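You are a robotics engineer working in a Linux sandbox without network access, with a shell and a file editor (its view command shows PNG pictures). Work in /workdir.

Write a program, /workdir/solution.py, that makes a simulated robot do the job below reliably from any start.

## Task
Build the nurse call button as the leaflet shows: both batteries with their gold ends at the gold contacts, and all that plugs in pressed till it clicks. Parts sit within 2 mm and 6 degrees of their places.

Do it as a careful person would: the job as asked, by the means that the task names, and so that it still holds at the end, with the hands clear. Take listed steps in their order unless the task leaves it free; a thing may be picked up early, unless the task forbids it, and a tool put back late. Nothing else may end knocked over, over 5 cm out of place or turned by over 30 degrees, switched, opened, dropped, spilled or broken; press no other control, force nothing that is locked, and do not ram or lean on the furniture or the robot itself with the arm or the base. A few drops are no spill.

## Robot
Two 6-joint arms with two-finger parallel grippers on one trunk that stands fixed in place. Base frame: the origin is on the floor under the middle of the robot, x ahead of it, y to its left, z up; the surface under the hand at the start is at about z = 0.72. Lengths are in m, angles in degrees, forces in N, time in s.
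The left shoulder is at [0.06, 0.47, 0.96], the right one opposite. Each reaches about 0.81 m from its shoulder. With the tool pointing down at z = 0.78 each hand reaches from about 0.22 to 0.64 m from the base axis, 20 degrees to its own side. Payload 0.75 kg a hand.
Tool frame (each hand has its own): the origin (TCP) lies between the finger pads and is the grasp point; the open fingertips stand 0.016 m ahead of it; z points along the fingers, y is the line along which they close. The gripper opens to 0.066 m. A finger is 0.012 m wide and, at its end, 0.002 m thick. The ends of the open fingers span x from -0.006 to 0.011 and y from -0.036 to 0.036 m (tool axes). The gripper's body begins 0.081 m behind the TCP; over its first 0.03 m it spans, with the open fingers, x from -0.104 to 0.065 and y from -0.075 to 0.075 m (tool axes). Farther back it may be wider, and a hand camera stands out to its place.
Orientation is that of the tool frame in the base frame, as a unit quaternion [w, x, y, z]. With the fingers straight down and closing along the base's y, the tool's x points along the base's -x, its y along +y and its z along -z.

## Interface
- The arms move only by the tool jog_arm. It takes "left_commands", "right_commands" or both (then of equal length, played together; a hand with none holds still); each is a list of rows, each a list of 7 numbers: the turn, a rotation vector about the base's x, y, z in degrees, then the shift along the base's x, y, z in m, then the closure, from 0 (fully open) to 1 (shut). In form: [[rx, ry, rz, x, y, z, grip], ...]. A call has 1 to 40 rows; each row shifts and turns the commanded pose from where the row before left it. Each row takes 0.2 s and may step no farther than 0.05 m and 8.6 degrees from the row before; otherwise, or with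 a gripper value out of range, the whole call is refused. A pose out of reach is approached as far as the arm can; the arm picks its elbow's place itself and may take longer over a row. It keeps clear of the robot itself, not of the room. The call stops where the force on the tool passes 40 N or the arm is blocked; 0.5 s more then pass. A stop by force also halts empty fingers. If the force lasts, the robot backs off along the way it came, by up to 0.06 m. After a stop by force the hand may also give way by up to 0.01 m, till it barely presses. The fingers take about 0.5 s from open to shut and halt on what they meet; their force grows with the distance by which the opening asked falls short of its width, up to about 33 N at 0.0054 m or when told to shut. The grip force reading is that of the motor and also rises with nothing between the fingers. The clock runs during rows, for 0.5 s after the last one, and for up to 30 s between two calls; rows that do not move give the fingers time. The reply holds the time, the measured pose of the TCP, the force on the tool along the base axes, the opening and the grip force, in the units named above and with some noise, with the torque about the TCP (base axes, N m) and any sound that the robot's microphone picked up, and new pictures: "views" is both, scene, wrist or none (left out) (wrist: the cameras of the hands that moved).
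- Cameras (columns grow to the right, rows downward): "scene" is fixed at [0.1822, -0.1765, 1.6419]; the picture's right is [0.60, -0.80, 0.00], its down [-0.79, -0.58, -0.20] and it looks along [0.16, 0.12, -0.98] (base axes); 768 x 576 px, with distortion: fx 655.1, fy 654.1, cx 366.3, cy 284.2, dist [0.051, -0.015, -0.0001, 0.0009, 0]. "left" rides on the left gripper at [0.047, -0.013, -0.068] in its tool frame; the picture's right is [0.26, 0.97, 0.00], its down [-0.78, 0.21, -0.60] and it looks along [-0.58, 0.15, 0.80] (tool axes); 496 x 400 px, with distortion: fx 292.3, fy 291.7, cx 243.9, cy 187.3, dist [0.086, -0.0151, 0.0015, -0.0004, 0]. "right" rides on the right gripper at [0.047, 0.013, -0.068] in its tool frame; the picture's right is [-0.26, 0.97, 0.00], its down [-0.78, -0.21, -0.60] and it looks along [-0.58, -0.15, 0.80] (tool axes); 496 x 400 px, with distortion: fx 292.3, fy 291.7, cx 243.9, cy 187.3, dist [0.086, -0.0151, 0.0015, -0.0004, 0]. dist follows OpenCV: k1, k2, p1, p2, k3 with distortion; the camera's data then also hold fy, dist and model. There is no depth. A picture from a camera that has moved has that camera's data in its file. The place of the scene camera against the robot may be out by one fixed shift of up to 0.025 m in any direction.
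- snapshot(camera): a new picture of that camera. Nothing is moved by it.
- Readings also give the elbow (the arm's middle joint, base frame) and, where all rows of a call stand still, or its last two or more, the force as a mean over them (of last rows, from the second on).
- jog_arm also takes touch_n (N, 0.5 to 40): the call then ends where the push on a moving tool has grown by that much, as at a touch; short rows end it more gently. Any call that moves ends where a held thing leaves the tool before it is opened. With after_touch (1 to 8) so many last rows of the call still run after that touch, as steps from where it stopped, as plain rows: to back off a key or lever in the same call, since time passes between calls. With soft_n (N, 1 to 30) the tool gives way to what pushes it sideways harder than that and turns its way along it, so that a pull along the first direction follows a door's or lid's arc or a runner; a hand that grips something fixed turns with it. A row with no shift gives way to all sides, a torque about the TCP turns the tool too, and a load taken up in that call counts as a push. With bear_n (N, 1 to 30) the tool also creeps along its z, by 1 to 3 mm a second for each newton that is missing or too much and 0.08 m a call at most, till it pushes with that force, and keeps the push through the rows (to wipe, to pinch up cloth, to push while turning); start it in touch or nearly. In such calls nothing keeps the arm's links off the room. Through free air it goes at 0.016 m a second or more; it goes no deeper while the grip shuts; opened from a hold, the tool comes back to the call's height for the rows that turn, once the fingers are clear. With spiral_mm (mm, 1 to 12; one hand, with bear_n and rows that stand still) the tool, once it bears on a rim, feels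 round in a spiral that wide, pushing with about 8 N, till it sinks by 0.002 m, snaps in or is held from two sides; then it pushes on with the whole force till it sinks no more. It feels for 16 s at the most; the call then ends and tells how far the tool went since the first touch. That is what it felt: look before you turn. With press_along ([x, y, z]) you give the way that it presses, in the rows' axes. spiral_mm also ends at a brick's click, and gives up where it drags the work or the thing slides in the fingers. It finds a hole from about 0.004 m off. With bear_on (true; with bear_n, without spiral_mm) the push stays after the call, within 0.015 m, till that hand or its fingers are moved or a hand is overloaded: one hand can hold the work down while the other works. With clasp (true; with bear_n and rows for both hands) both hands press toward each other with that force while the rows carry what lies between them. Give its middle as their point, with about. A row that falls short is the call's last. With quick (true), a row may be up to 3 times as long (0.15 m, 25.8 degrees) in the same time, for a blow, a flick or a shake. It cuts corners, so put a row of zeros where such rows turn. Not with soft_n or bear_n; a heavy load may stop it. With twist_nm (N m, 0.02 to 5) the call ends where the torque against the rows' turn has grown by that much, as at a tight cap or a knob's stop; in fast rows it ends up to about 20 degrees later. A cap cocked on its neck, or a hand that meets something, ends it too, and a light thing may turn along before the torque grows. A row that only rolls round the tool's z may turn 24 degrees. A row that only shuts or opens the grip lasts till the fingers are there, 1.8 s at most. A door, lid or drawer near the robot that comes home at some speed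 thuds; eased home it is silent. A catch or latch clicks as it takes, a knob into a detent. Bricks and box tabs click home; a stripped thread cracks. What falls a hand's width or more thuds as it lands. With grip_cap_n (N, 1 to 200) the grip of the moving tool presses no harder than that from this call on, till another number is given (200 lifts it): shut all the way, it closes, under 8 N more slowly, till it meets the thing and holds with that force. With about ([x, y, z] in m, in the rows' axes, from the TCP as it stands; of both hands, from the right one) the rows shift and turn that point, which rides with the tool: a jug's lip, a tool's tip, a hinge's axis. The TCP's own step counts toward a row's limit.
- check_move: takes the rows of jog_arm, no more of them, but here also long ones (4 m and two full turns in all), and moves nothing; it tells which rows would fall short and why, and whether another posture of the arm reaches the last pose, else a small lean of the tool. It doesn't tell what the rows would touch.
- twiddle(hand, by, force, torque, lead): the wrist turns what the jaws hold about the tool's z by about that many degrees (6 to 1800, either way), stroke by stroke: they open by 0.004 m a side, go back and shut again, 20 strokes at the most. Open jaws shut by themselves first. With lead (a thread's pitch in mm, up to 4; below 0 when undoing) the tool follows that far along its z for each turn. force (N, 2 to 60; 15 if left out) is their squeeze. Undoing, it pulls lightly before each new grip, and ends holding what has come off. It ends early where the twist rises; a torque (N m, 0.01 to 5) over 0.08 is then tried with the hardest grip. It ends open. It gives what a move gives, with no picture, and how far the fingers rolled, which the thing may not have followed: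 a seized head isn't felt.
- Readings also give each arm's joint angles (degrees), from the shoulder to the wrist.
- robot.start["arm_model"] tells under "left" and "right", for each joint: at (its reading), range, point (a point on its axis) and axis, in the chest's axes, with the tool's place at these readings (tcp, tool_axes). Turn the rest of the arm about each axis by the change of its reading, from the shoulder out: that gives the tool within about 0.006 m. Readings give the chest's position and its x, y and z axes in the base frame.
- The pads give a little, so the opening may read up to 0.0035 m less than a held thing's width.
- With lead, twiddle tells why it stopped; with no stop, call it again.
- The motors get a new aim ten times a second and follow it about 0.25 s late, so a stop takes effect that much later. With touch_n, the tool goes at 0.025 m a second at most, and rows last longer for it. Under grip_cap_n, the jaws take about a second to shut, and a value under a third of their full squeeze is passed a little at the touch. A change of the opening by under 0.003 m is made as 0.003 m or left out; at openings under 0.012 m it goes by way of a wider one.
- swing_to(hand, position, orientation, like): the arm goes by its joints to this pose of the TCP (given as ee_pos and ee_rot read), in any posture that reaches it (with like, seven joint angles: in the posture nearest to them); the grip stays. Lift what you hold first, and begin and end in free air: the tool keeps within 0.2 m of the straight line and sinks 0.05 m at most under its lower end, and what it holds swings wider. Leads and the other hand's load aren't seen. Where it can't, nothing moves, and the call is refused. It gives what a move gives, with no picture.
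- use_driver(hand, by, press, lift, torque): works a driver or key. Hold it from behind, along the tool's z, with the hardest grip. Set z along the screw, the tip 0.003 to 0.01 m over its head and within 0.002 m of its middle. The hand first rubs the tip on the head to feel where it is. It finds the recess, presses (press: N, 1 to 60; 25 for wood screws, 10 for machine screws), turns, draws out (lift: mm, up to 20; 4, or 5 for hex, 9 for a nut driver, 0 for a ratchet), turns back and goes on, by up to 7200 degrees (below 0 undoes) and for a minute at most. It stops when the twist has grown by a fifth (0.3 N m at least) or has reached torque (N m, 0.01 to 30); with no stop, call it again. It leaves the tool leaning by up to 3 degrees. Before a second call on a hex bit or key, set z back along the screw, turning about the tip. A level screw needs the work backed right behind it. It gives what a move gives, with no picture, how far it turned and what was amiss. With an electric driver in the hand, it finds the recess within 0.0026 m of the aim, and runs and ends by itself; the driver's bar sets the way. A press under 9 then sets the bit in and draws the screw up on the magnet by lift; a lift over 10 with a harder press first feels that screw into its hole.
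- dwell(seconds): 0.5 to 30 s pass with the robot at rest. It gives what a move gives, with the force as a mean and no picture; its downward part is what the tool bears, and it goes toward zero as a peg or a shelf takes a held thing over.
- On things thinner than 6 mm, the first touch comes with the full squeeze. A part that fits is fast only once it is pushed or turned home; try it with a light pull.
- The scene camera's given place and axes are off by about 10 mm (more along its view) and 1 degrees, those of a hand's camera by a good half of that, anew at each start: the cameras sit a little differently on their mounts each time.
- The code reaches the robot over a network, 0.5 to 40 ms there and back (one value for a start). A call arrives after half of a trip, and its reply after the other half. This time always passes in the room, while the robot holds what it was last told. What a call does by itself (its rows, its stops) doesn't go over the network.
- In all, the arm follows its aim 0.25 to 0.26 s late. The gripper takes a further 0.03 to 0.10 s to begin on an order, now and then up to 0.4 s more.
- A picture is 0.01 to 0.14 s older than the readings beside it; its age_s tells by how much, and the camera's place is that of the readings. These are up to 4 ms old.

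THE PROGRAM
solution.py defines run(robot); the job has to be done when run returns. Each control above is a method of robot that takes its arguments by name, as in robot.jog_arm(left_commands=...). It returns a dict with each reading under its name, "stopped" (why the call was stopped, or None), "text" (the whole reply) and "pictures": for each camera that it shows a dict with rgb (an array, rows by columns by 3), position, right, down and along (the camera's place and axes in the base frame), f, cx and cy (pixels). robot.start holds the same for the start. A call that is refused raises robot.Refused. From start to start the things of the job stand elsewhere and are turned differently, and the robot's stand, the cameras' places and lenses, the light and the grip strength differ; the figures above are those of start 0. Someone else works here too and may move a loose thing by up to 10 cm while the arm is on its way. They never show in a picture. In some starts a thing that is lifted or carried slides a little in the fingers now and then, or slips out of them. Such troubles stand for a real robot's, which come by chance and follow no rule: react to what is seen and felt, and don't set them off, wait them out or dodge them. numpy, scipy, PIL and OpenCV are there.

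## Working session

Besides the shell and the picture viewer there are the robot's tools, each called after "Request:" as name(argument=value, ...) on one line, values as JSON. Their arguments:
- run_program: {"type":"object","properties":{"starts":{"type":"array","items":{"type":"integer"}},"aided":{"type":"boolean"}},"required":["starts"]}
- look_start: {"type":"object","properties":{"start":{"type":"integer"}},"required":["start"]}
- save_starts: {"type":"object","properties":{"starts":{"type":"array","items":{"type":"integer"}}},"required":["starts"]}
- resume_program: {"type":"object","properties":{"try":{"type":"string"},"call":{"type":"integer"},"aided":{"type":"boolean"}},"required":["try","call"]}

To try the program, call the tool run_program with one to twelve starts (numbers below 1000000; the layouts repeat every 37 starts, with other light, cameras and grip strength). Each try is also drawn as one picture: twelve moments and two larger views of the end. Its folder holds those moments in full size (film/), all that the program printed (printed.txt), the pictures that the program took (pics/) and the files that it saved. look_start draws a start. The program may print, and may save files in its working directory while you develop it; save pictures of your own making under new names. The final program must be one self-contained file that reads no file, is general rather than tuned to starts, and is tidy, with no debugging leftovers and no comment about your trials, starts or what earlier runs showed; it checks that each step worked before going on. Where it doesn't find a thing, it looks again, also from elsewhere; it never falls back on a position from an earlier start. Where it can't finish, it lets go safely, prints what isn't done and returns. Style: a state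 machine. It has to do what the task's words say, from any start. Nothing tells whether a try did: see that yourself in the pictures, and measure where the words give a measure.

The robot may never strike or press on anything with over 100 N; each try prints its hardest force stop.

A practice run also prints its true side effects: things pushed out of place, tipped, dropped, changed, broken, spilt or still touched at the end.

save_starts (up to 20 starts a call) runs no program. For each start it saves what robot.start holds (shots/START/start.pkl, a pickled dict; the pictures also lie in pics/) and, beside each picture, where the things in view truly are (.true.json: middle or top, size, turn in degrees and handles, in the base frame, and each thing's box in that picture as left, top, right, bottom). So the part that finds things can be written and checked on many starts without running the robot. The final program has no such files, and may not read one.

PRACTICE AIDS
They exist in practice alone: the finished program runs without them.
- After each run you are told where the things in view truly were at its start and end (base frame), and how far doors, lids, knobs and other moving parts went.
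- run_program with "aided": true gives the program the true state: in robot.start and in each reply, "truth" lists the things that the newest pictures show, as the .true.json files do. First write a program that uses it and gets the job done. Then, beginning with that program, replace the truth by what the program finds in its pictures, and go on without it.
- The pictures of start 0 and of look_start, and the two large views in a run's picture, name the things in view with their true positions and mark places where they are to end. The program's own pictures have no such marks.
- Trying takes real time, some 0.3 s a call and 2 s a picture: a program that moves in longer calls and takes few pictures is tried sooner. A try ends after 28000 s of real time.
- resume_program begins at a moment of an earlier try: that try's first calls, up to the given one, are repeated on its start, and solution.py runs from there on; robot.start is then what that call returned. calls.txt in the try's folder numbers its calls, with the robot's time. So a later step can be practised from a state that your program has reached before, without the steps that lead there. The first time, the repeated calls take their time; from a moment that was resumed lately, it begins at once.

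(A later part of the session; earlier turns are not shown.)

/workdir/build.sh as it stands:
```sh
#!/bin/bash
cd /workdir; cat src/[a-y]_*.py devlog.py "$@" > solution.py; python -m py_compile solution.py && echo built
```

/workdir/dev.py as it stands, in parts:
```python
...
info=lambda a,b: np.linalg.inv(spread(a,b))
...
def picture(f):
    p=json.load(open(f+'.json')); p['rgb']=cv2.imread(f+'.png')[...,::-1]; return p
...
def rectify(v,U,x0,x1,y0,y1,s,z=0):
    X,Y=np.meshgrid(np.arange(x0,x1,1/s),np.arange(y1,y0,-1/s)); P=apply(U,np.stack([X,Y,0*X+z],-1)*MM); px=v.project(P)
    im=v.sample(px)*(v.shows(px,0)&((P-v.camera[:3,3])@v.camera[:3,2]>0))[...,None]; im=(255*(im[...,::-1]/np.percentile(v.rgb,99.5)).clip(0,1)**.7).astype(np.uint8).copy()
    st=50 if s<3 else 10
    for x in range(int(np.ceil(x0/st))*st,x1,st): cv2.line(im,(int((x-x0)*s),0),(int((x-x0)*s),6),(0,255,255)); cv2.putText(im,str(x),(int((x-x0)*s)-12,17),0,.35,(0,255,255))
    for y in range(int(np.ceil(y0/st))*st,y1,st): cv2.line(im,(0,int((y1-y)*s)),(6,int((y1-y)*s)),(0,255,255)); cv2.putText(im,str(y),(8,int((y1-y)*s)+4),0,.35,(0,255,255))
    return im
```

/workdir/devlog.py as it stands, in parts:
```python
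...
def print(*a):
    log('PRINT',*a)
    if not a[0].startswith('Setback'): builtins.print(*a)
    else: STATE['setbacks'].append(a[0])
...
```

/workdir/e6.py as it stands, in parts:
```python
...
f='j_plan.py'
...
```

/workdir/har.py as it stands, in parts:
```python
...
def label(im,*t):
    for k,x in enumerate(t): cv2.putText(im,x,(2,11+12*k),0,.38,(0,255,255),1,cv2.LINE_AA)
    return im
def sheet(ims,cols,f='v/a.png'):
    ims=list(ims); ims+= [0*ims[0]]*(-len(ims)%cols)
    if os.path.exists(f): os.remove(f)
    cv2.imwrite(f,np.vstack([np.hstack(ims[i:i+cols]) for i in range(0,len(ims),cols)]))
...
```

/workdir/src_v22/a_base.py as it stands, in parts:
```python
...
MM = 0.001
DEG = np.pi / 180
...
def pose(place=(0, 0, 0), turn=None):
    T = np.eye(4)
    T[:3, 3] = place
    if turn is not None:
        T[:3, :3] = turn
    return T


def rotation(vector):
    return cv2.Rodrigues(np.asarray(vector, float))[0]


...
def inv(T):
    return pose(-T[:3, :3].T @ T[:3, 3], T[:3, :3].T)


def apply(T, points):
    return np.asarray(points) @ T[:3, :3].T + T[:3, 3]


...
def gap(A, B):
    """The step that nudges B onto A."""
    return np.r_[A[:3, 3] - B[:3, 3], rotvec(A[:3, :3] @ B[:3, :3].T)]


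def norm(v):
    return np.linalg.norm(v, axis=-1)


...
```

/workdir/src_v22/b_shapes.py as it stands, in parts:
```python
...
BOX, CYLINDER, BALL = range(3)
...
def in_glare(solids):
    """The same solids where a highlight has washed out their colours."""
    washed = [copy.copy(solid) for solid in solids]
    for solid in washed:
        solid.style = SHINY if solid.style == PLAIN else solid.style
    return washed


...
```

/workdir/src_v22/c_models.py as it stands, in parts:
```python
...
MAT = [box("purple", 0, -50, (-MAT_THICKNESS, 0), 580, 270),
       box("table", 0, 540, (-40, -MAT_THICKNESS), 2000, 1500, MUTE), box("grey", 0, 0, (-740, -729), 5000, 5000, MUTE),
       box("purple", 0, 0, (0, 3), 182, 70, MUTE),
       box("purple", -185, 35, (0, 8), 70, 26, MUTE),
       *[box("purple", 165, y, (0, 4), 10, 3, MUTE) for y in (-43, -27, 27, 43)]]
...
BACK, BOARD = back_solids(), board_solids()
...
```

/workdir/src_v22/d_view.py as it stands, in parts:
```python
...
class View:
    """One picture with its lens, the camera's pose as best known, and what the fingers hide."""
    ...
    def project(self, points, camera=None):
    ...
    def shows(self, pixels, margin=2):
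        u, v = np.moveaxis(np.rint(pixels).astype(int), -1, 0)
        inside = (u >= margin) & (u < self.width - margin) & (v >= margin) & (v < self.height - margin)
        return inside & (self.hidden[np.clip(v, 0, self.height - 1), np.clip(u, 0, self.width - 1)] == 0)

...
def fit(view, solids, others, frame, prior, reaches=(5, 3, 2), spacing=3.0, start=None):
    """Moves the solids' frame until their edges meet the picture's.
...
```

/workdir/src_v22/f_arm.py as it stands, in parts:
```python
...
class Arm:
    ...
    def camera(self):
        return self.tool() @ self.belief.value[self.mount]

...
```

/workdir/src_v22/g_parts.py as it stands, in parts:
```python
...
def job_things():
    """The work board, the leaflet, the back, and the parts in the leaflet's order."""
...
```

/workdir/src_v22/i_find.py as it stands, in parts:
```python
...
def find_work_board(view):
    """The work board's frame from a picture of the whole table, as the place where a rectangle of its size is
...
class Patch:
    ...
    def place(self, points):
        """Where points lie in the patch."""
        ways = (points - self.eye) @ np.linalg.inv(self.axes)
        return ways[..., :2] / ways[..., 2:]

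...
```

Request:
run_program(starts=[1000,1001,1002,1003,1004,1005,1006,1007,1008,1009,1010,1011])

```text
start 1000: the program ran to its end; ended at 1025 s after 516 calls; force stops 0; side effects: none; picture: runs/044_start1000/film.png
truly, at the start (base frame, m): circuit board middle [0.545, 0.05, 0.741], turned -90.0 degrees; signal lamp middle [0.454, 0.066, 0.736], turned -160.0 degrees; round buzzer middle [0.449, -0.115, 0.735], turned -100.0 degrees; push switch middle [0.418, 0.032, 0.736], turned 164.0 degrees; radio module middle [0.318, -0.11, 0.731], turned 90.0 degrees; battery cell middle [0.491, -0.331, 0.736], turned 62.0 degrees; battery cell middle [0.341, -0.381, 0.736], turned -133.0 degrees; call unit cover middle [0.39, -0.135, 0.742], turned -90.0 degrees; round call key middle [0.418, -0.295, 0.737], turned 139.0 degrees; lamp lens middle [0.332, -0.181, 0.737], turned 65.0 degrees; purple work board middle [0.46, -0.135, 0.728], turned -90.0 degrees; call unit back middle [0.51, -0.135, 0.739], turned -90.0 degrees; call button leaflet middle [0.695, -0.135, 0.853], turned -90.0 degrees
truly, at the end (base frame, m): circuit board middle [0.51, -0.106, 0.743], turned -90.0 degrees; signal lamp middle [0.51, -0.071, 0.749], turned -59.0 degrees; round buzzer middle [0.51, -0.095, 0.748], turned 10.0 degrees; push switch middle [0.51, -0.123, 0.748], turned 180.0 degrees; call unit cover middle [0.51, -0.134, 0.748], turned -90.0 degrees; round call key middle [0.51, -0.122, 0.764], turned 65.0 degrees; lamp lens middle [0.51, -0.07, 0.764], turned -155.0 degrees
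The call button is built.

start 1001: the program ran to its end; ended at 1120 s after 578 calls; force stops 0; side effects: none; picture: runs/044_start1001/film.png
truly, at the start (base frame, m): circuit board middle [0.545, 0.15, 0.741], turned -90.0 degrees; signal lamp middle [0.352, 0.215, 0.736], turned 149.0 degrees; round buzzer middle [0.441, 0.04, 0.735], turned 10.0 degrees; push switch middle [0.444, 0.099, 0.736], turned -35.0 degrees; radio module middle [0.44, 0.188, 0.735], turned 104.0 degrees; battery cell middle [0.464, -0.258, 0.736], turned 27.0 degrees; battery cell middle [0.544, -0.262, 0.736], turned -134.0 degrees; call unit cover middle [0.39, -0.035, 0.742], turned -90.0 degrees; round call key middle [0.332, -0.302, 0.737], turned -100.0 degrees; lamp lens middle [0.332, 0.005, 0.737], turned 168.0 degrees; purple work board middle [0.46, -0.035, 0.728], turned -90.0 degrees; call unit back middle [0.51, -0.035, 0.739], turned -90.0 degrees; call button leaflet middle [0.697, -0.066, 0.853], turned -90.0 degrees
truly, at the end (base frame, m): circuit board middle [0.51, -0.006, 0.743], turned -90.0 degrees; push switch middle [0.51, -0.023, 0.748], turned -88.0 degrees; radio module middle [0.505, -0.046, 0.747], turned 91.0 degrees; call unit cover middle [0.51, -0.035, 0.748], turned -90.0 degrees; round call key middle [0.51, -0.023, 0.764], turned 22.0 degrees; lamp lens middle [0.51, 0.029, 0.764], turned 56.0 degrees
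Setback: the fingers do not get round the switch.
The call button is built.

start 1002: the program ran to its end; ended at 846 s after 469 calls; force stops 0; side effects: none; picture: runs/044_start1002/film.png
truly, at the start (base frame, m): circuit board middle [0.545, 0.15, 0.741], turned -90.0 degrees; signal lamp middle [0.561, 0.008, 0.736], turned -53.0 degrees; round buzzer middle [0.442, 0.076, 0.735], turned 48.0 degrees; push switch middle [0.456, -0.06, 0.736], turned 11.0 degrees; radio module middle [0.352, 0.249, 0.735], turned -158.0 degrees; battery cell middle [0.531, -0.282, 0.736], turned -151.0 degrees; battery cell middle [0.331, -0.222, 0.736], turned 132.0 degrees; call unit cover middle [0.39, -0.035, 0.742], turned -90.0 degrees; round call key middle [0.324, -0.337, 0.733], turned -108.0 degrees; lamp lens middle [0.454, -0.1, 0.737], turned -102.0 degrees; purple work board middle [0.46, -0.035, 0.728], turned -90.0 degrees; call unit back middle [0.51, -0.035, 0.739], turned -90.0 degrees; call button leaflet middle [0.695, -0.035, 0.853], turned -90.0 degrees
truly, at the end (base frame, m): circuit board middle [0.51, -0.007, 0.743], turned -90.0 degrees; push switch middle [0.51, -0.024, 0.748], turned 1.0 degrees; radio module middle [0.505, -0.047, 0.747], turned -88.0 degrees; call unit cover middle [0.51, -0.036, 0.748], turned -90.0 degrees; round call key middle [0.51, -0.024, 0.764], turned 72.0 degrees; lamp lens middle [0.509, 0.028, 0.764], turned 10.0 degrees
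The call button is built.

start 1003: the program ran to its end; ended at 900 s after 479 calls; force stops 0; side effects: none; picture: runs/044_start1003/film.png
truly, at the start (base frame, m): circuit board middle [0.495, 0.2, 0.741], turned -90.0 degrees; signal lamp middle [0.373, 0.269, 0.736], turned 82.0 degrees; round buzzer middle [0.364, 0.168, 0.735], turned -177.0 degrees; push switch middle [0.424, 0.124, 0.736], turned -95.0 degrees; radio module middle [0.277, 0.226, 0.735], turned -119.0 degrees; battery cell middle [0.358, -0.173, 0.736], turned -7.0 degrees; battery cell middle [0.515, -0.238, 0.736], turned -42.0 degrees; call unit cover middle [0.32, 0.029, 0.742], turned 94.0 degrees; round call key middle [0.285, -0.147, 0.737], turned -105.0 degrees; lamp lens middle [0.34, -0.109, 0.737], turned 4.0 degrees; call unit back middle [0.46, 0.015, 0.739], turned -90.0 degrees; purple work board middle [0.41, 0.015, 0.728], turned -90.0 degrees; call button leaflet middle [0.645, 0.015, 0.853], turned -90.0 degrees
truly, at the end (base frame, m): call unit cover middle [0.459, 0.015, 0.748], turned -90.0 degrees; round call key middle [0.459, 0.027, 0.764], turned 89.0 degrees
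Setback: the key is nowhere to be seen.
The call button is built.

start 1004: the program ran to its end; ended at 1146 s after 591 calls; force stops 1, the hardest at 48 N; side effects: none; picture: runs/044_start1004/film.png
truly, at the start (base frame, m): circuit board middle [0.385, 0.244, 0.741], turned -45.0 degrees; signal lamp middle [0.226, 0.107, 0.736], turned 164.0 degrees; round buzzer middle [0.43, 0.068, 0.735], turned 36.0 degrees; push switch middle [0.298, 0.136, 0.736], turned 148.0 degrees; radio module middle [0.327, 0.104, 0.735], turned 5.0 degrees; battery cell middle [0.613, 0.05, 0.736], turned 147.0 degrees; battery cell middle [0.537, -0.216, 0.736], turned -91.0 degrees; call unit cover middle [0.407, 0.004, 0.742], turned -45.0 degrees; round call key middle [0.534, -0.064, 0.737], turned -102.0 degrees; lamp lens middle [0.639, -0.083, 0.737], turned 118.0 degrees; call button leaflet middle [0.616, 0.228, 0.853], turned -45.0 degrees; purple work board middle [0.456, 0.053, 0.728], turned -45.0 degrees; call unit back middle [0.491, 0.088, 0.739], turned -45.0 degrees
truly, at the end (base frame, m): call unit cover middle [0.491, 0.089, 0.748], turned -45.0 degrees; round call key middle [0.482, 0.097, 0.764], turned -116.0 degrees; lamp lens middle [0.446, 0.134, 0.764], turned 62.0 degrees
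Setback: the left arm was stopped.
The call button is built.

start 1005: the program ran to its end; ended at 1050 s after 533 calls; force stops 0; side effects: none; picture: runs/044_start1005/film.png
truly, at the start (base frame, m): circuit board middle [0.545, 0.2, 0.741], turned -90.0 degrees; signal lamp middle [0.341, 0.203, 0.736], turned -75.0 degrees; round buzzer middle [0.449, 0.02, 0.735], turned -3.0 degrees; push switch middle [0.413, 0.159, 0.736], turned -119.0 degrees; radio module middle [0.433, 0.252, 0.735], turned 76.0 degrees; battery cell middle [0.521, -0.136, 0.736], turned -80.0 degrees; battery cell middle [0.311, -0.037, 0.727], turned 93.0 degrees; call unit cover middle [0.39, 0.015, 0.742], turned -90.0 degrees; round call key middle [0.461, -0.113, 0.737], turned -16.0 degrees; lamp lens middle [0.333, -0.29, 0.729], turned 179.0 degrees; purple work board middle [0.46, 0.015, 0.728], turned -90.0 degrees; call unit back middle [0.51, 0.015, 0.739], turned -90.0 degrees; call button leaflet middle [0.695, 0.015, 0.853], turned -90.0 degrees
truly, at the end (base frame, m): circuit board middle [0.51, 0.044, 0.743], turned -90.0 degrees; push switch middle [0.51, 0.027, 0.748], turned -1.0 degrees; radio module middle [0.505, 0.004, 0.748], turned 89.0 degrees; call unit cover middle [0.51, 0.015, 0.748], turned -90.0 degrees; lamp lens middle [0.51, 0.079, 0.764], turned -114.0 degrees
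The call button is built.

start 1006: the program ran to its end; ended at 1524 s after 709 calls; force stops 0; side effects: none; picture: runs/044_start1006/film.png
truly, at the start (base frame, m): circuit board middle [0.595, 0.2, 0.741], turned -90.0 degrees; signal lamp middle [0.388, 0.337, 0.726], turned -130.0 degrees; round buzzer middle [0.492, 0.127, 0.735], turned -124.0 degrees; push switch middle [0.505, 0.169, 0.736], turned 130.0 degrees; radio module middle [0.361, 0.253, 0.726], turned 12.0 degrees; battery cell middle [0.532, -0.12, 0.736], turned -138.0 degrees; battery cell middle [0.385, -0.215, 0.736], turned 15.0 degrees; call unit cover middle [0.44, 0.015, 0.742], turned -90.0 degrees; round call key middle [0.566, -0.223, 0.737], turned 75.0 degrees; lamp lens middle [0.377, 0.044, 0.737], turned 95.0 degrees; purple work board middle [0.51, 0.015, 0.728], turned -90.0 degrees; call unit back middle [0.56, 0.015, 0.739], turned -90.0 degrees
truly, at the end (base frame, m): call unit cover middle [0.56, 0.015, 0.748], turned -90.0 degrees; round call key middle [0.56, 0.027, 0.764], turned 76.0 degrees; lamp lens middle [0.56, 0.079, 0.764], turned 2.0 degrees
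Setback: the lamp is not where it was.
Setback: the lamp is nowhere to be seen.
Setback: the lamp is nowhere to be seen.
Setback: the radio is not where it was.
Setback: the radio is not where it was.
Setback: the radio is not where it was.
Setback: the radio is not where it was.
Setback: the radio is not where it was.
Setback: the radio is not where it was.
Setback: no hand can take the radio as it lies.
Setback: no hand can take the radio as it lies.
The call button is built.

start 1007: the program ran to its end; ended at 1042 s after 500 calls; force stops 0; side effects: none; picture: runs/044_start1007/film.png
truly, at the start (base frame, m): circuit board middle [0.545, 0.2, 0.741], turned -90.0 degrees; signal lamp middle [0.346, 0.261, 0.736], turned 170.0 degrees; round buzzer middle [0.423, 0.123, 0.735], turned 85.0 degrees; push switch middle [0.493, 0.135, 0.736], turned -107.0 degrees; radio module middle [0.591, 0.256, 0.735], turned -176.0 degrees; battery cell middle [0.396, -0.239, 0.736], turned 77.0 degrees; battery cell middle [0.507, -0.131, 0.736], turned 96.0 degrees; call unit cover middle [0.362, 0.081, 0.742], turned -85.0 degrees; round call key middle [0.36, -0.114, 0.737], turned -132.0 degrees; lamp lens middle [0.336, -0.065, 0.737], turned -84.0 degrees; purple work board middle [0.46, 0.015, 0.728], turned -90.0 degrees; call unit back middle [0.51, 0.015, 0.739], turned -90.0 degrees; call button leaflet middle [0.701, -0.005, 0.853], turned -90.0 degrees
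truly, at the end (base frame, m): call unit cover middle [0.509, 0.016, 0.748], turned -90.0 degrees; round call key middle [0.509, 0.028, 0.764], turned -99.0 degrees; lamp lens middle [0.509, 0.08, 0.764], turned -53.0 degrees
Setback: the radio is not where it was.
Setback: the radio is not where it was.
Setback: the radio is not where it was.
The call button is built.

start 1008: the program ran to its end; ended at 1158 s after 576 calls; force stops 0; side effects: none; picture: runs/044_start1008/film.png
truly, at the start (base frame, m): circuit board middle [0.545, 0.1, 0.741], turned -90.0 degrees; signal lamp middle [0.562, -0.064, 0.736], turned -131.0 degrees; round buzzer middle [0.477, 0.036, 0.735], turned -166.0 degrees; push switch middle [0.409, 0.079, 0.736], turned -74.0 degrees; radio module middle [0.374, 0.101, 0.735], turned -7.0 degrees; battery cell middle [0.558, -0.312, 0.736], turned 166.0 degrees; battery cell middle [0.36, -0.2, 0.736], turned 9.0 degrees; call unit cover middle [0.365, -0.044, 0.742], turned 100.0 degrees; round call key middle [0.352, -0.271, 0.737], turned 87.0 degrees; lamp lens middle [0.345, -0.333, 0.737], turned 168.0 degrees; call unit back middle [0.51, -0.085, 0.739], turned -90.0 degrees; purple work board middle [0.46, -0.085, 0.728], turned -90.0 degrees; call button leaflet middle [0.695, -0.085, 0.853], turned -90.0 degrees
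truly, at the end (base frame, m): circuit board middle [0.509, -0.057, 0.743], turned -90.0 degrees; signal lamp middle [0.509, -0.022, 0.748], turned -88.0 degrees; round buzzer middle [0.509, -0.046, 0.748], turned 135.0 degrees; battery cell middle [0.496, -0.139, 0.745], turned -90.0 degrees; call unit cover middle [0.509, -0.086, 0.748], turned -90.0 degrees; round call key middle [0.509, -0.074, 0.764], turned -122.0 degrees; lamp lens middle [0.509, -0.022, 0.764], turned 63.0 degrees
Setback: the fingers do not get round the circuit board.
Setback: the radio is not where it was.
The call button is built.

start 1009: the program ran to its end; ended at 1204 s after 621 calls; force stops 0; side effects: none; picture: runs/044_start1009/film.png
truly, at the start (base frame, m): circuit board middle [0.495, 0.1, 0.741], turned -90.0 degrees; signal lamp middle [0.306, 0.164, 0.736], turned -109.0 degrees; round buzzer middle [0.404, -0.13, 0.735], turned -52.0 degrees; push switch middle [0.378, 0.08, 0.736], turned -15.0 degrees; radio module middle [0.29, 0.11, 0.735], turned -166.0 degrees; battery cell middle [0.412, -0.301, 0.736], turned -83.0 degrees; battery cell middle [0.276, -0.361, 0.736], turned 167.0 degrees; call unit cover middle [0.306, -0.109, 0.742], turned 104.0 degrees; round call key middle [0.466, -0.232, 0.737], turned -44.0 degrees; lamp lens middle [0.514, -0.308, 0.737], turned 49.0 degrees; purple work board middle [0.41, -0.085, 0.728], turned -90.0 degrees; call unit back middle [0.46, -0.085, 0.739], turned -90.0 degrees; call button leaflet middle [0.652, -0.112, 0.853], turned -90.0 degrees
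truly, at the end (base frame, m): circuit board middle [0.46, -0.056, 0.743], turned -90.0 degrees; signal lamp middle [0.46, -0.021, 0.749], turned -21.0 degrees; round buzzer middle [0.46, -0.045, 0.748], turned 111.0 degrees; push switch middle [0.46, -0.073, 0.748], turned 2.0 degrees; radio module middle [0.455, -0.096, 0.747], turned 89.0 degrees; battery cell middle [0.473, -0.138, 0.746], turned -90.0 degrees; battery cell middle [0.448, -0.138, 0.745], turned -91.0 degrees; call unit cover middle [0.46, -0.085, 0.748], turned -90.0 degrees; round call key middle [0.46, -0.073, 0.764], turned -164.0 degrees; lamp lens middle [0.46, -0.021, 0.764], turned -145.0 degrees
Setback: the lamp is not where it was.
Setback: the lamp is not where it was.
Setback: the radio is not where it was.
The call button is built.

start 1010: the program ran to its end; ended at 1488 s after 710 calls; force stops 0; side effects: none; picture: runs/044_start1010/film.png
truly, at the start (base frame, m): circuit board middle [0.545, 0.15, 0.741], turned -90.0 degrees; signal lamp middle [0.316, 0.045, 0.726], turned -93.0 degrees; round buzzer middle [0.445, -0.026, 0.735], turned 92.0 degrees; push switch middle [0.468, 0.125, 0.736], turned 116.0 degrees; radio module middle [0.487, 0.222, 0.735], turned -113.0 degrees; battery cell middle [0.516, -0.17, 0.736], turned 150.0 degrees; battery cell middle [0.559, -0.262, 0.736], turned 2.0 degrees; call unit cover middle [0.39, -0.035, 0.742], turned -90.0 degrees; round call key middle [0.451, -0.185, 0.737], turned 21.0 degrees; lamp lens middle [0.325, -0.371, 0.729], turned 177.0 degrees; purple work board middle [0.46, -0.035, 0.728], turned -90.0 degrees; call unit back middle [0.51, -0.035, 0.739], turned -90.0 degrees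; call button leaflet middle [0.695, -0.035, 0.853], turned -90.0 degrees
truly, at the end (base frame, m): circuit board middle [0.51, -0.007, 0.743], turned -90.0 degrees; push switch middle [0.51, -0.024, 0.748], turned -179.0 degrees; radio module middle [0.505, -0.047, 0.747], turned -88.0 degrees; call unit cover middle [0.51, -0.036, 0.748], turned -90.0 degrees; round call key middle [0.51, -0.024, 0.764], turned -125.0 degrees; lamp lens middle [0.509, 0.028, 0.764], turned -54.0 degrees
Setback: the radio is not where it was.
Setback: the radio is not where it was.
The call button is built.

start 1011: the program ran to its end; ended at 1293 s after 638 calls; force stops 0; side effects: none; picture: runs/044_start1011/film.png
truly, at the start (base frame, m): circuit board middle [0.495, 0.15, 0.741], turned -90.0 degrees; signal lamp middle [0.553, 0.212, 0.726], turned 82.0 degrees; round buzzer middle [0.358, 0.033, 0.735], turned 93.0 degrees; push switch middle [0.438, 0.109, 0.736], turned -88.0 degrees; radio module middle [0.524, -0.048, 0.735], turned -40.0 degrees; battery cell middle [0.285, -0.239, 0.736], turned -76.0 degrees; battery cell middle [0.287, -0.082, 0.736], turned 156.0 degrees; call unit cover middle [0.364, -0.268, 0.742], turned -99.0 degrees; round call key middle [0.289, -0.176, 0.737], turned -85.0 degrees; lamp lens middle [0.28, 0.034, 0.737], turned 32.0 degrees; call unit back middle [0.46, -0.035, 0.739], turned -90.0 degrees; purple work board middle [0.41, -0.035, 0.728], turned -90.0 degrees; call button leaflet middle [0.645, -0.035, 0.853], turned -90.0 degrees
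truly, at the end (base frame, m): circuit board middle [0.46, -0.005, 0.743], turned -90.0 degrees; push switch middle [0.46, -0.022, 0.748], turned 90.0 degrees; radio module middle [0.455, -0.045, 0.748], turned -91.0 degrees; call unit cover middle [0.46, -0.034, 0.748], turned -90.0 degrees; round call key middle [0.46, -0.022, 0.764], turned 39.0 degrees; lamp lens middle [0.46, 0.03, 0.764], turned 12.0 degrees
The call button is built.
```

```bash
cd /workdir; ls runs/044_start1003 runs/044_start1003/film; head -c 900 runs/044_start1003/calls.txt; ls runs/044_start1003/pics | sed -n 1,14p; grep -n -i 'stop' runs/044_start1004/calls.txt | cut -c1-300 | head
```

```text
runs/044_start1003:
calls.txt
film
film.png
pics
printed.txt
solution.py

runs/044_start1003/film:
00_0s.png
01_32s.png
02_100s.png
03_148s.png
04_200s.png
05_247s.png
06_296s.png
07_375s.png
08_472s.png
09_599s.png
10_747s.png
11_900s.png
1 1.0 s snapshot
2 2.7 s jog_arm
3 3.5 s swing_to
4 8.0 s jog_arm
5 8.9 s jog_arm
6 9.7 s swing_to
7 12.2 s jog_arm
8 12.3 s snapshot
9 20.4 s jog_arm
10 20.5 s snapshot
11 32.0 s jog_arm
12 32.0 s snapshot
13 42.9 s jog_arm
14 46.8 s jog_arm
15 46.8 s snapshot
16 63.6 s jog_arm
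17 63.7 s snapshot
18 82.3 s jog_arm
19 82.3 s snapshot
20 100.1 s jog_arm
21 100.1 s snapshot
22 106.1 s jog_arm
23 106.1 s snapshot
24 111.1 s jog_arm
25 116.0 s jog_arm
26 116.0 s snapshot
27 125.7 s jog_arm
28 125.8 s snapshot
29 147.7 s jog_arm
30 147.8 s snapshot
31 164.4 s jog_arm
32 168.8 s jog_arm
33 168.8 s snapshot
34 175.4 s jog_arm
35 180.2 s jog_arm
36 180.2 s snapshot
37 186.2 s jog_arm
38 186.2 s snapshot
39 192.8 s jog_arm
40 192.8 s snapshot
41 200.0 s jog_arm
42 200.0 s snapshot
43 201.5 s jog_arm
44 201.5 s snapshot
45 202.8 s jog_arm
46 203.9 s jog_arm
47 205.4 s jog_arm
48 206.6 s jog_arm
49000_left.json
000_left.png
000_right.json
000_right.png
000_scene.json
000_scene.png
001_scene.json
001_scene.png
009_left.json
009_left.png
012_left.json
012_left.png
015_left.json
015_left.png
```

View /workdir/runs/044_start1003/film.png

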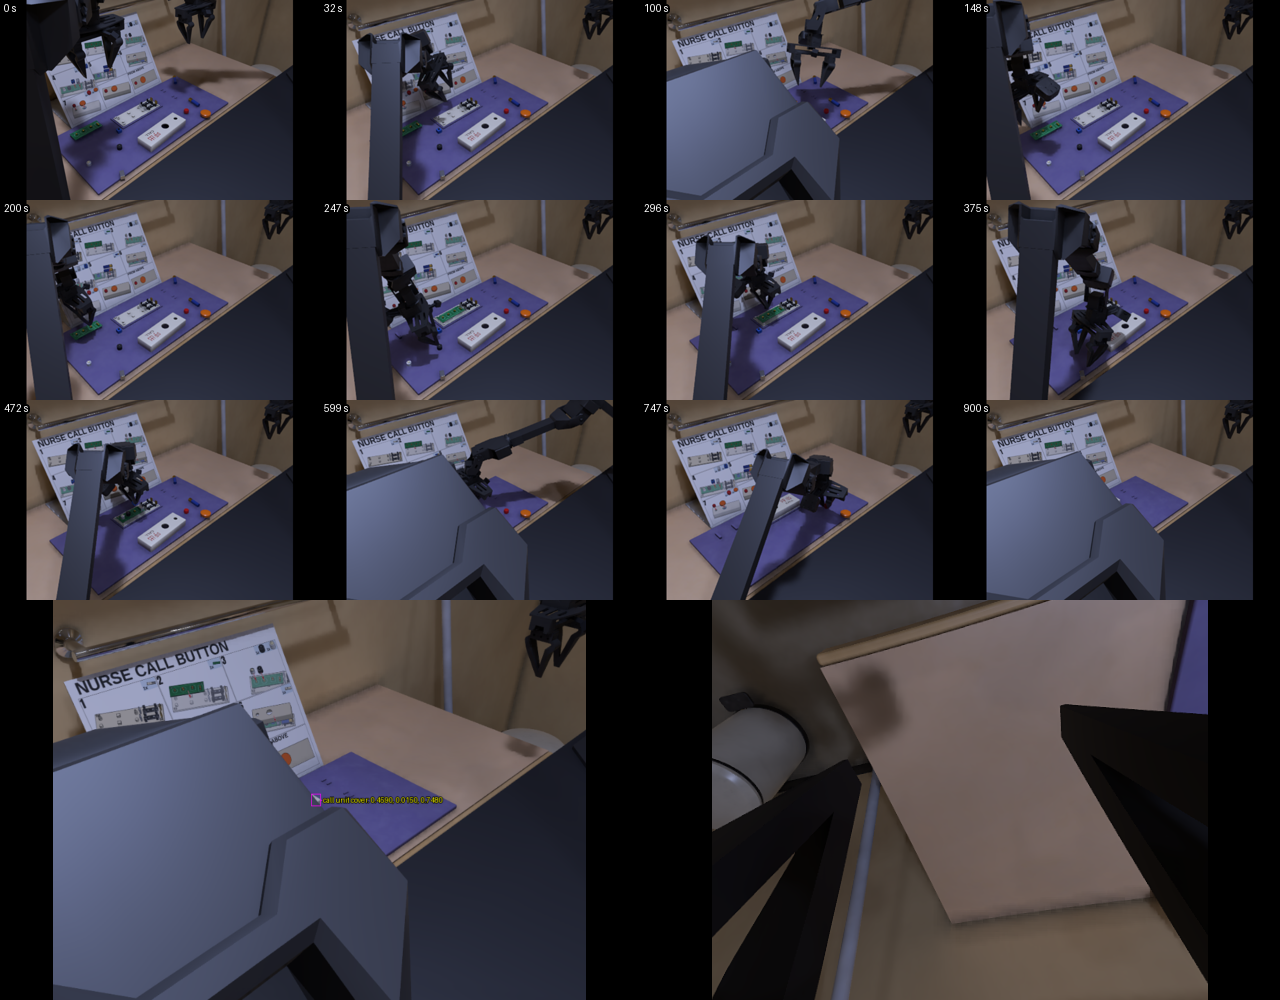

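```bash
cd /workdir && cat > ver.py <<'E'
import sys,glob,re,cv2,numpy as np,os
def pics(run): return sorted([f for f in glob.glob(f'runs/{run}/pics/*.png') if '/000_' not in f],key=lambda f:int(f.split('/')[-1].split('_')[0]))
def show(f,t):
    im=cv2.imread(f).astype(float); im=(255*(im/np.percentile(im,99.5)).clip(0,1)**.75).astype(np.uint8)[:300,48:448].copy()
    cv2.putText(im,t,(2,14),0,.5,(0,255,255),1,cv2.LINE_AA); return im
def green(f):
    im=cv2.imread(f).astype(float)+8; b,g,r=im[...,0],im[...,1],im[...,2]
    return ((g>1.6*r)&(g>1.15*b))[:330].sum()
rows=[]
for run in sys.argv[1:]:
    C=[l.split()[-1] for l in open(f'runs/{run}/calls.txt') if l.strip()]; P=pics(run)
    snaps=[i for i,c in enumerate(C) if c=='snapshot']; assert len(snaps)==len(P),(len(snaps),len(P))
    last=max(k for k in range(len(P)) if green(P[k])>2500)
    # the last stretch of looks that follow one another, while the green board still shows
    k=last
    while not all(snaps[j]-snaps[j-1]<=3 for j in range(k-1,k+1)) or green(P[k])<1500 or green(P[k-2])<2500 or k>last-4: k-=1
    a=max(range(k-6,k+1),key=lambda j:green(P[j]))
    rows.append([show(P[a],run[9:]+' #%d'%a),show(P[k],'#%d'%k),show(P[-1],'last')])
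cv2.imwrite('v/a.png',np.vstack([np.hstack(r) for r in rows]))
E
python ver.py 044_start1000 044_start1001 044_start1002 044_start1003
```

```text
(no output)
```

View /workdir/v/a.png

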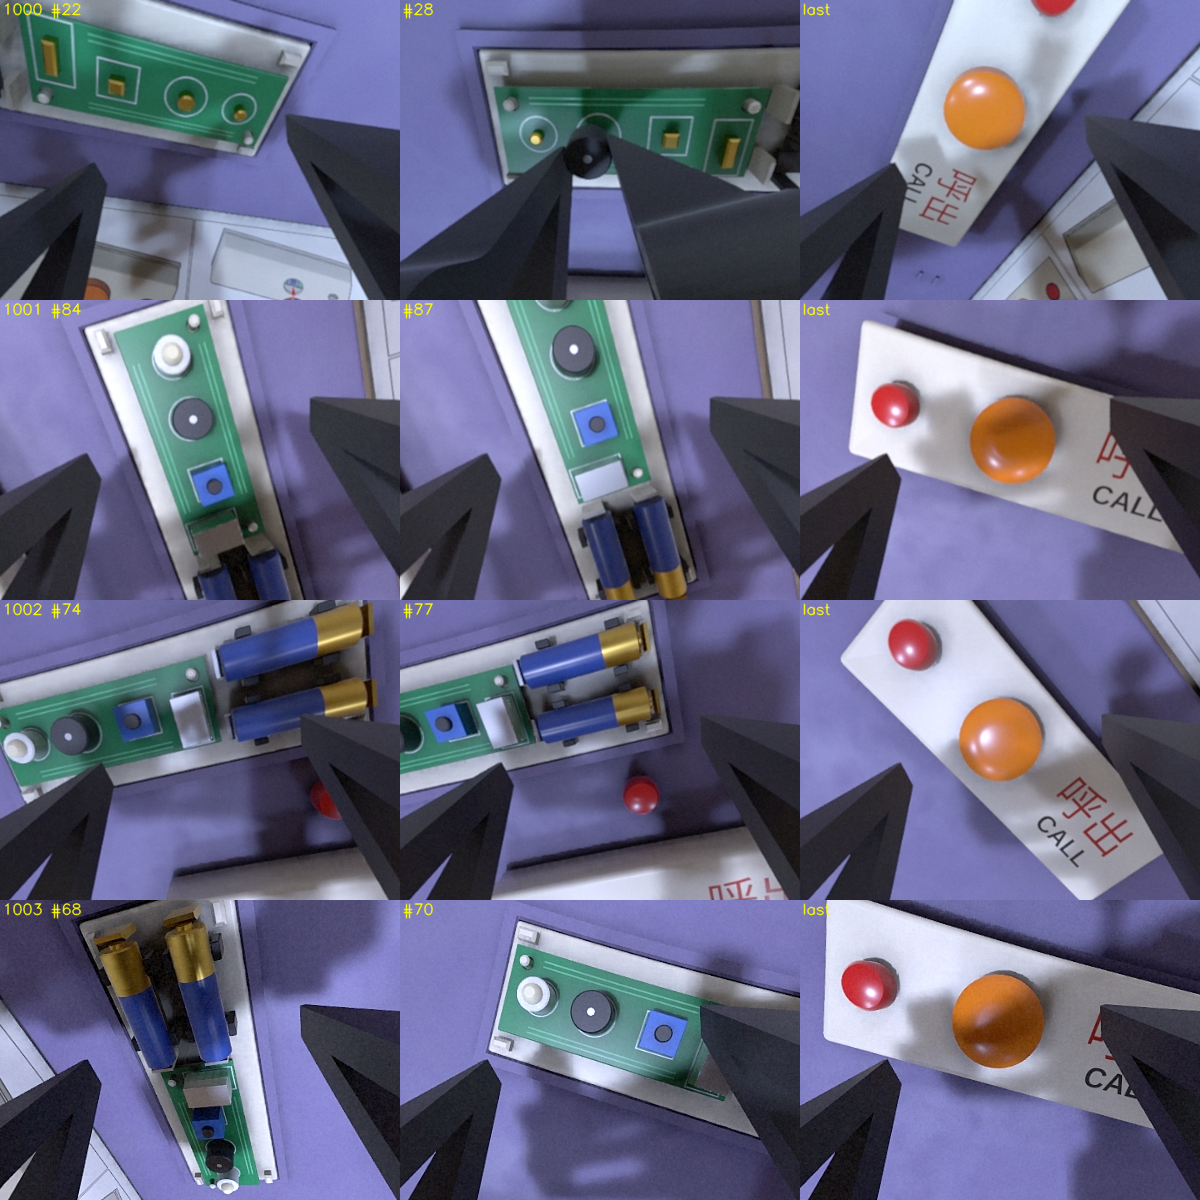

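```bash
cd /workdir && export OMP_NUM_THREADS=1 OPENBLAS_NUM_THREADS=1; cat > ver.py <<'E'
from har import *
import sys
TH=job_things(); back,board=TH[2],TH[3]; inner=TH[4:10]
def pics(run): return sorted([f[:-4] for f in glob.glob(f'runs/{run}/pics/*.png') if '/000_' not in f and 'scene' not in f],key=lambda f:int(f.split('/')[-1].split('_')[0]))
def green(f):
    im=cv2.imread(f+'.png').astype(float)+6; b,g,r=im[...,0],im[...,1],im[...,2]
    return ((g>1.35*r)&(g>1.0*b)).sum()
def seat(U,p): return U@p.place if p.host is back else U@board.place@p.place
def dark(v):
    L=cv2.GaussianBlur(v.rgb,(0,0),1.5); m=(L.max(2)<.42*np.percentile(L.max(2),70))&(L[...,2]<1.5*L[...,0])&(L[...,1]<1.3*L[...,0])
    m=cv2.morphologyEx(m.astype(np.uint8),cv2.MORPH_OPEN,np.ones((9,9))); n,lab=cv2.connectedComponents(m)
    v.hidden=cv2.dilate(np.isin(lab,[k for k in set(lab[-1])|set(lab[200:,0])|set(lab[100:,-1]) if k]).astype(np.uint8),np.ones((5,5)))
def check(run):
    P=pics(run); U0=find_work_board(View(picture(glob.glob(f'runs/{run}/pics/001_scene.png')[0][:-4])))
    G=[green(f) for f in P]; last=max(k for k in range(len(P)) if G[k]>1500); rng=np.random.default_rng(0)
    res={i:[] for i in range(7)}; ims=[]; used=0
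    for k in range(last,max(last-26,0),-1):
        if G[k]<900: continue
        v=View(picture(P[k])); dark(v)
        def mv(s,T):
            s=copy.copy(s); s.frame=T@s.frame; return s
        solids=BACK+[mv(s,board.place) for s in BOARD]; pre=[mv(s,seat(pose(),p)) for p in inner for s in p.solids if s.kind!=BALL]
        best=None; c=v.camera[:3,3]
        for t in range(70):
            S=pose(c+rng.normal(0,.007,3),rotation(rng.normal(0,2.5*DEG,3)))@pose(-c)@U0
            r=fit(v,solids+pre,[(MAT,S)],S,info(20,6),(24,14,8,5,3,2),spacing=6)
            if best is None or r.merit>best.merit: best=r
            if best.support>.72 and best.found>100: break
        if best.support<.62: continue
        parts=[(p.solids,seat(best.frame,p)) for p in inner]
        r=fit(v,BACK,[(MAT,best.frame),(BOARD,best.frame@board.place)]+parts,best.frame,info(.7,.4)); U=r.frame
        for i,p in enumerate([board]+inner):
            T=seat(U,p); oth=[(MAT,U),(BACK,U)]+[(q.solids,seat(U,q)) for q in [board]+inner if q is not p]
            rs=[fit(v,so,oth,T,info((2,2,1.5),(2,2,8)),(5,3,2)) for so in (p.solids,in_glare(p.solids))[:1+(p.name=='switch')]]
            r=rs[0] if rs[0].support>.7 else rs[-1]
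            if r.support>.7 and r.found>25: res[i].append(gap(inv(T)@r.frame,pose())/np.r_[[MM]*3,[DEG]*3])
        used+=1; ims.append((v.shows(v.project(apply(U,np.mgrid[-.08:.081:.01,-.025:.026:.01,.015:.016].reshape(3,-1).T))).mean()*(1-.01*used),v,U))
        if used>=9: break
    o=[]
    for i,p in enumerate([board]+inner):
        if not res[i]: o.append(p.name[:4]+' UNSEEN'); continue
        g=np.median(res[i][:3] if p.name=='radio' or p.name=='switch' else res[i],0)
        o.append('%s %.1fmm'%(p.name[:4],norm(g[:3]))+(' %.0f°'%abs(g[5]) if p.name not in('buzzer','lamp') else ''))
    print(run[9:],'|'.join(o),flush=True)
    _,v,U=max(ims,key=lambda x:x[0]); v.hidden*=0
    a=rectify(v,U,-95,95,-36,36,2.2,14); L=cv2.imread(P[-1]+'.png').astype(float); L=(255*(L/np.percentile(L,99.5)).clip(0,1)**.75).astype(np.uint8)
    L=cv2.resize(L,(196,a.shape[0])); return label(np.hstack([a,L]),'','','',run[9:])
if __name__=='__main__':
    ims=[check(r) for r in sys.argv[2:]]; sheet(ims,1,sys.argv[1])
E
cat > ver.sh <<'E'
#!/bin/bash
cd /workdir; export OMP_NUM_THREADS=1 OPENBLAS_NUM_THREADS=1
R=($(ls runs | grep "^$1_")); n=$(( (${#R[@]}+1)/2 ))
python ver.py v/p.png ${R[@]:0:$n} > /tmp/p.txt 2>&1 & python ver.py v/q.png ${R[@]:$n} > /tmp/q.txt 2>&1; wait; cat /tmp/p.txt /tmp/q.txt
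python -c "
import cv2,numpy as np
a,b=cv2.imread('v/p.png'),cv2.imread('v/q.png'); b=np.pad(b,((0,len(a)-len(b)),(0,0),(0,0))); cv2.imwrite('v/a.png',np.hstack([a,b]))"
E
chmod +x ver.sh; time ./ver.sh 044
```

```text
1000 circ 0.2mm 0°|buzz 1.3mm|lamp 0.4mm|radi 0.5mm 2°|swit 0.7mm 0°|batt 0.8mm 1°|batt 1.0mm 0°
1001 circ 0.4mm 0°|buzz 1.5mm|lamp 0.7mm|radi 0.2mm 1°|swit 0.3mm 2°|batt 0.8mm 0°|batt 0.6mm 1°
1002 circ 0.5mm 0°|buzz 1.6mm|lamp 1.3mm|radi 0.6mm 1°|swit 0.5mm 1°|batt 0.9mm 1°|batt 0.9mm 0°
1003 circ 0.7mm 0°|buzz 1.4mm|lamp 2.1mm|radi 1.4mm 2°|swit 0.6mm 1°|batt 1.0mm 1°|batt 1.0mm 0°
1004 circ 0.1mm 0°|buzz 1.8mm|lamp 3.2mm|radi 0.5mm 0°|swit 1.0mm 0°|batt 0.8mm 1°|batt 1.3mm 0°
1005 circ 0.2mm 0°|buzz 2.3mm|lamp 1.3mm|radi 0.3mm 1°|swit 0.7mm 1°|batt 0.5mm 1°|batt 1.0mm 0°
1006 circ 0.4mm 0°|buzz 1.2mm|lamp 2.8mm|radi 1.0mm 3°|swit 0.8mm 1°|batt 0.9mm 0°|batt 2.1mm 1°
1007 circ 0.8mm 0°|buzz 1.1mm|lamp 0.6mm|radi 2.0mm 1°|swit 1.0mm 1°|batt 0.9mm 0°|batt UNSEEN
1008 circ 0.4mm 0°|buzz 1.8mm|lamp 1.1mm|radi 0.8mm 1°|swit 0.6mm 0°|batt 0.7mm 1°|batt 0.7mm 0°
1009 circ 0.8mm 1°|buzz 0.7mm|lamp UNSEEN|radi 2.2mm 1°|swit 0.5mm 2°|batt 1.1mm 2°|batt UNSEEN
1010 circ 0.6mm 0°|buzz 1.4mm|lamp 1.1mm|radi 0.8mm 1°|swit 0.5mm 1°|batt 1.2mm 1°|batt 2.1mm 1°
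1011 circ 0.2mm 0°|buzz 0.5mm|lamp 2.7mm|radi 1.1mm 1°|swit 1.4mm 3°|batt 1.3mm 1°|batt 1.1mm 4°
real	4m57.942s
user	8m9.140s
sys	0m0.877s
```

View /workdir/v/a.png

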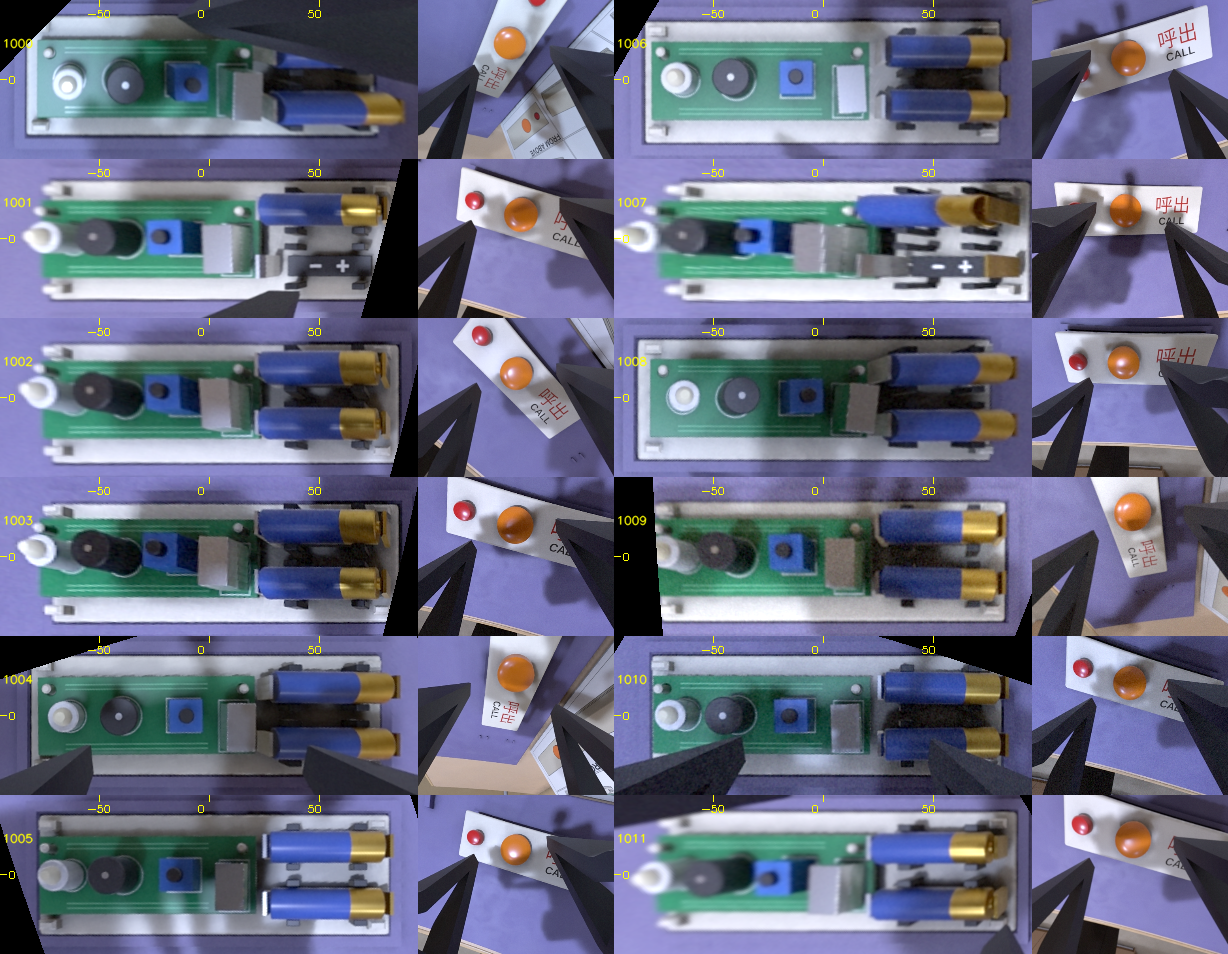

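```bash
cd /workdir && ./build.sh
```

```text
built
```

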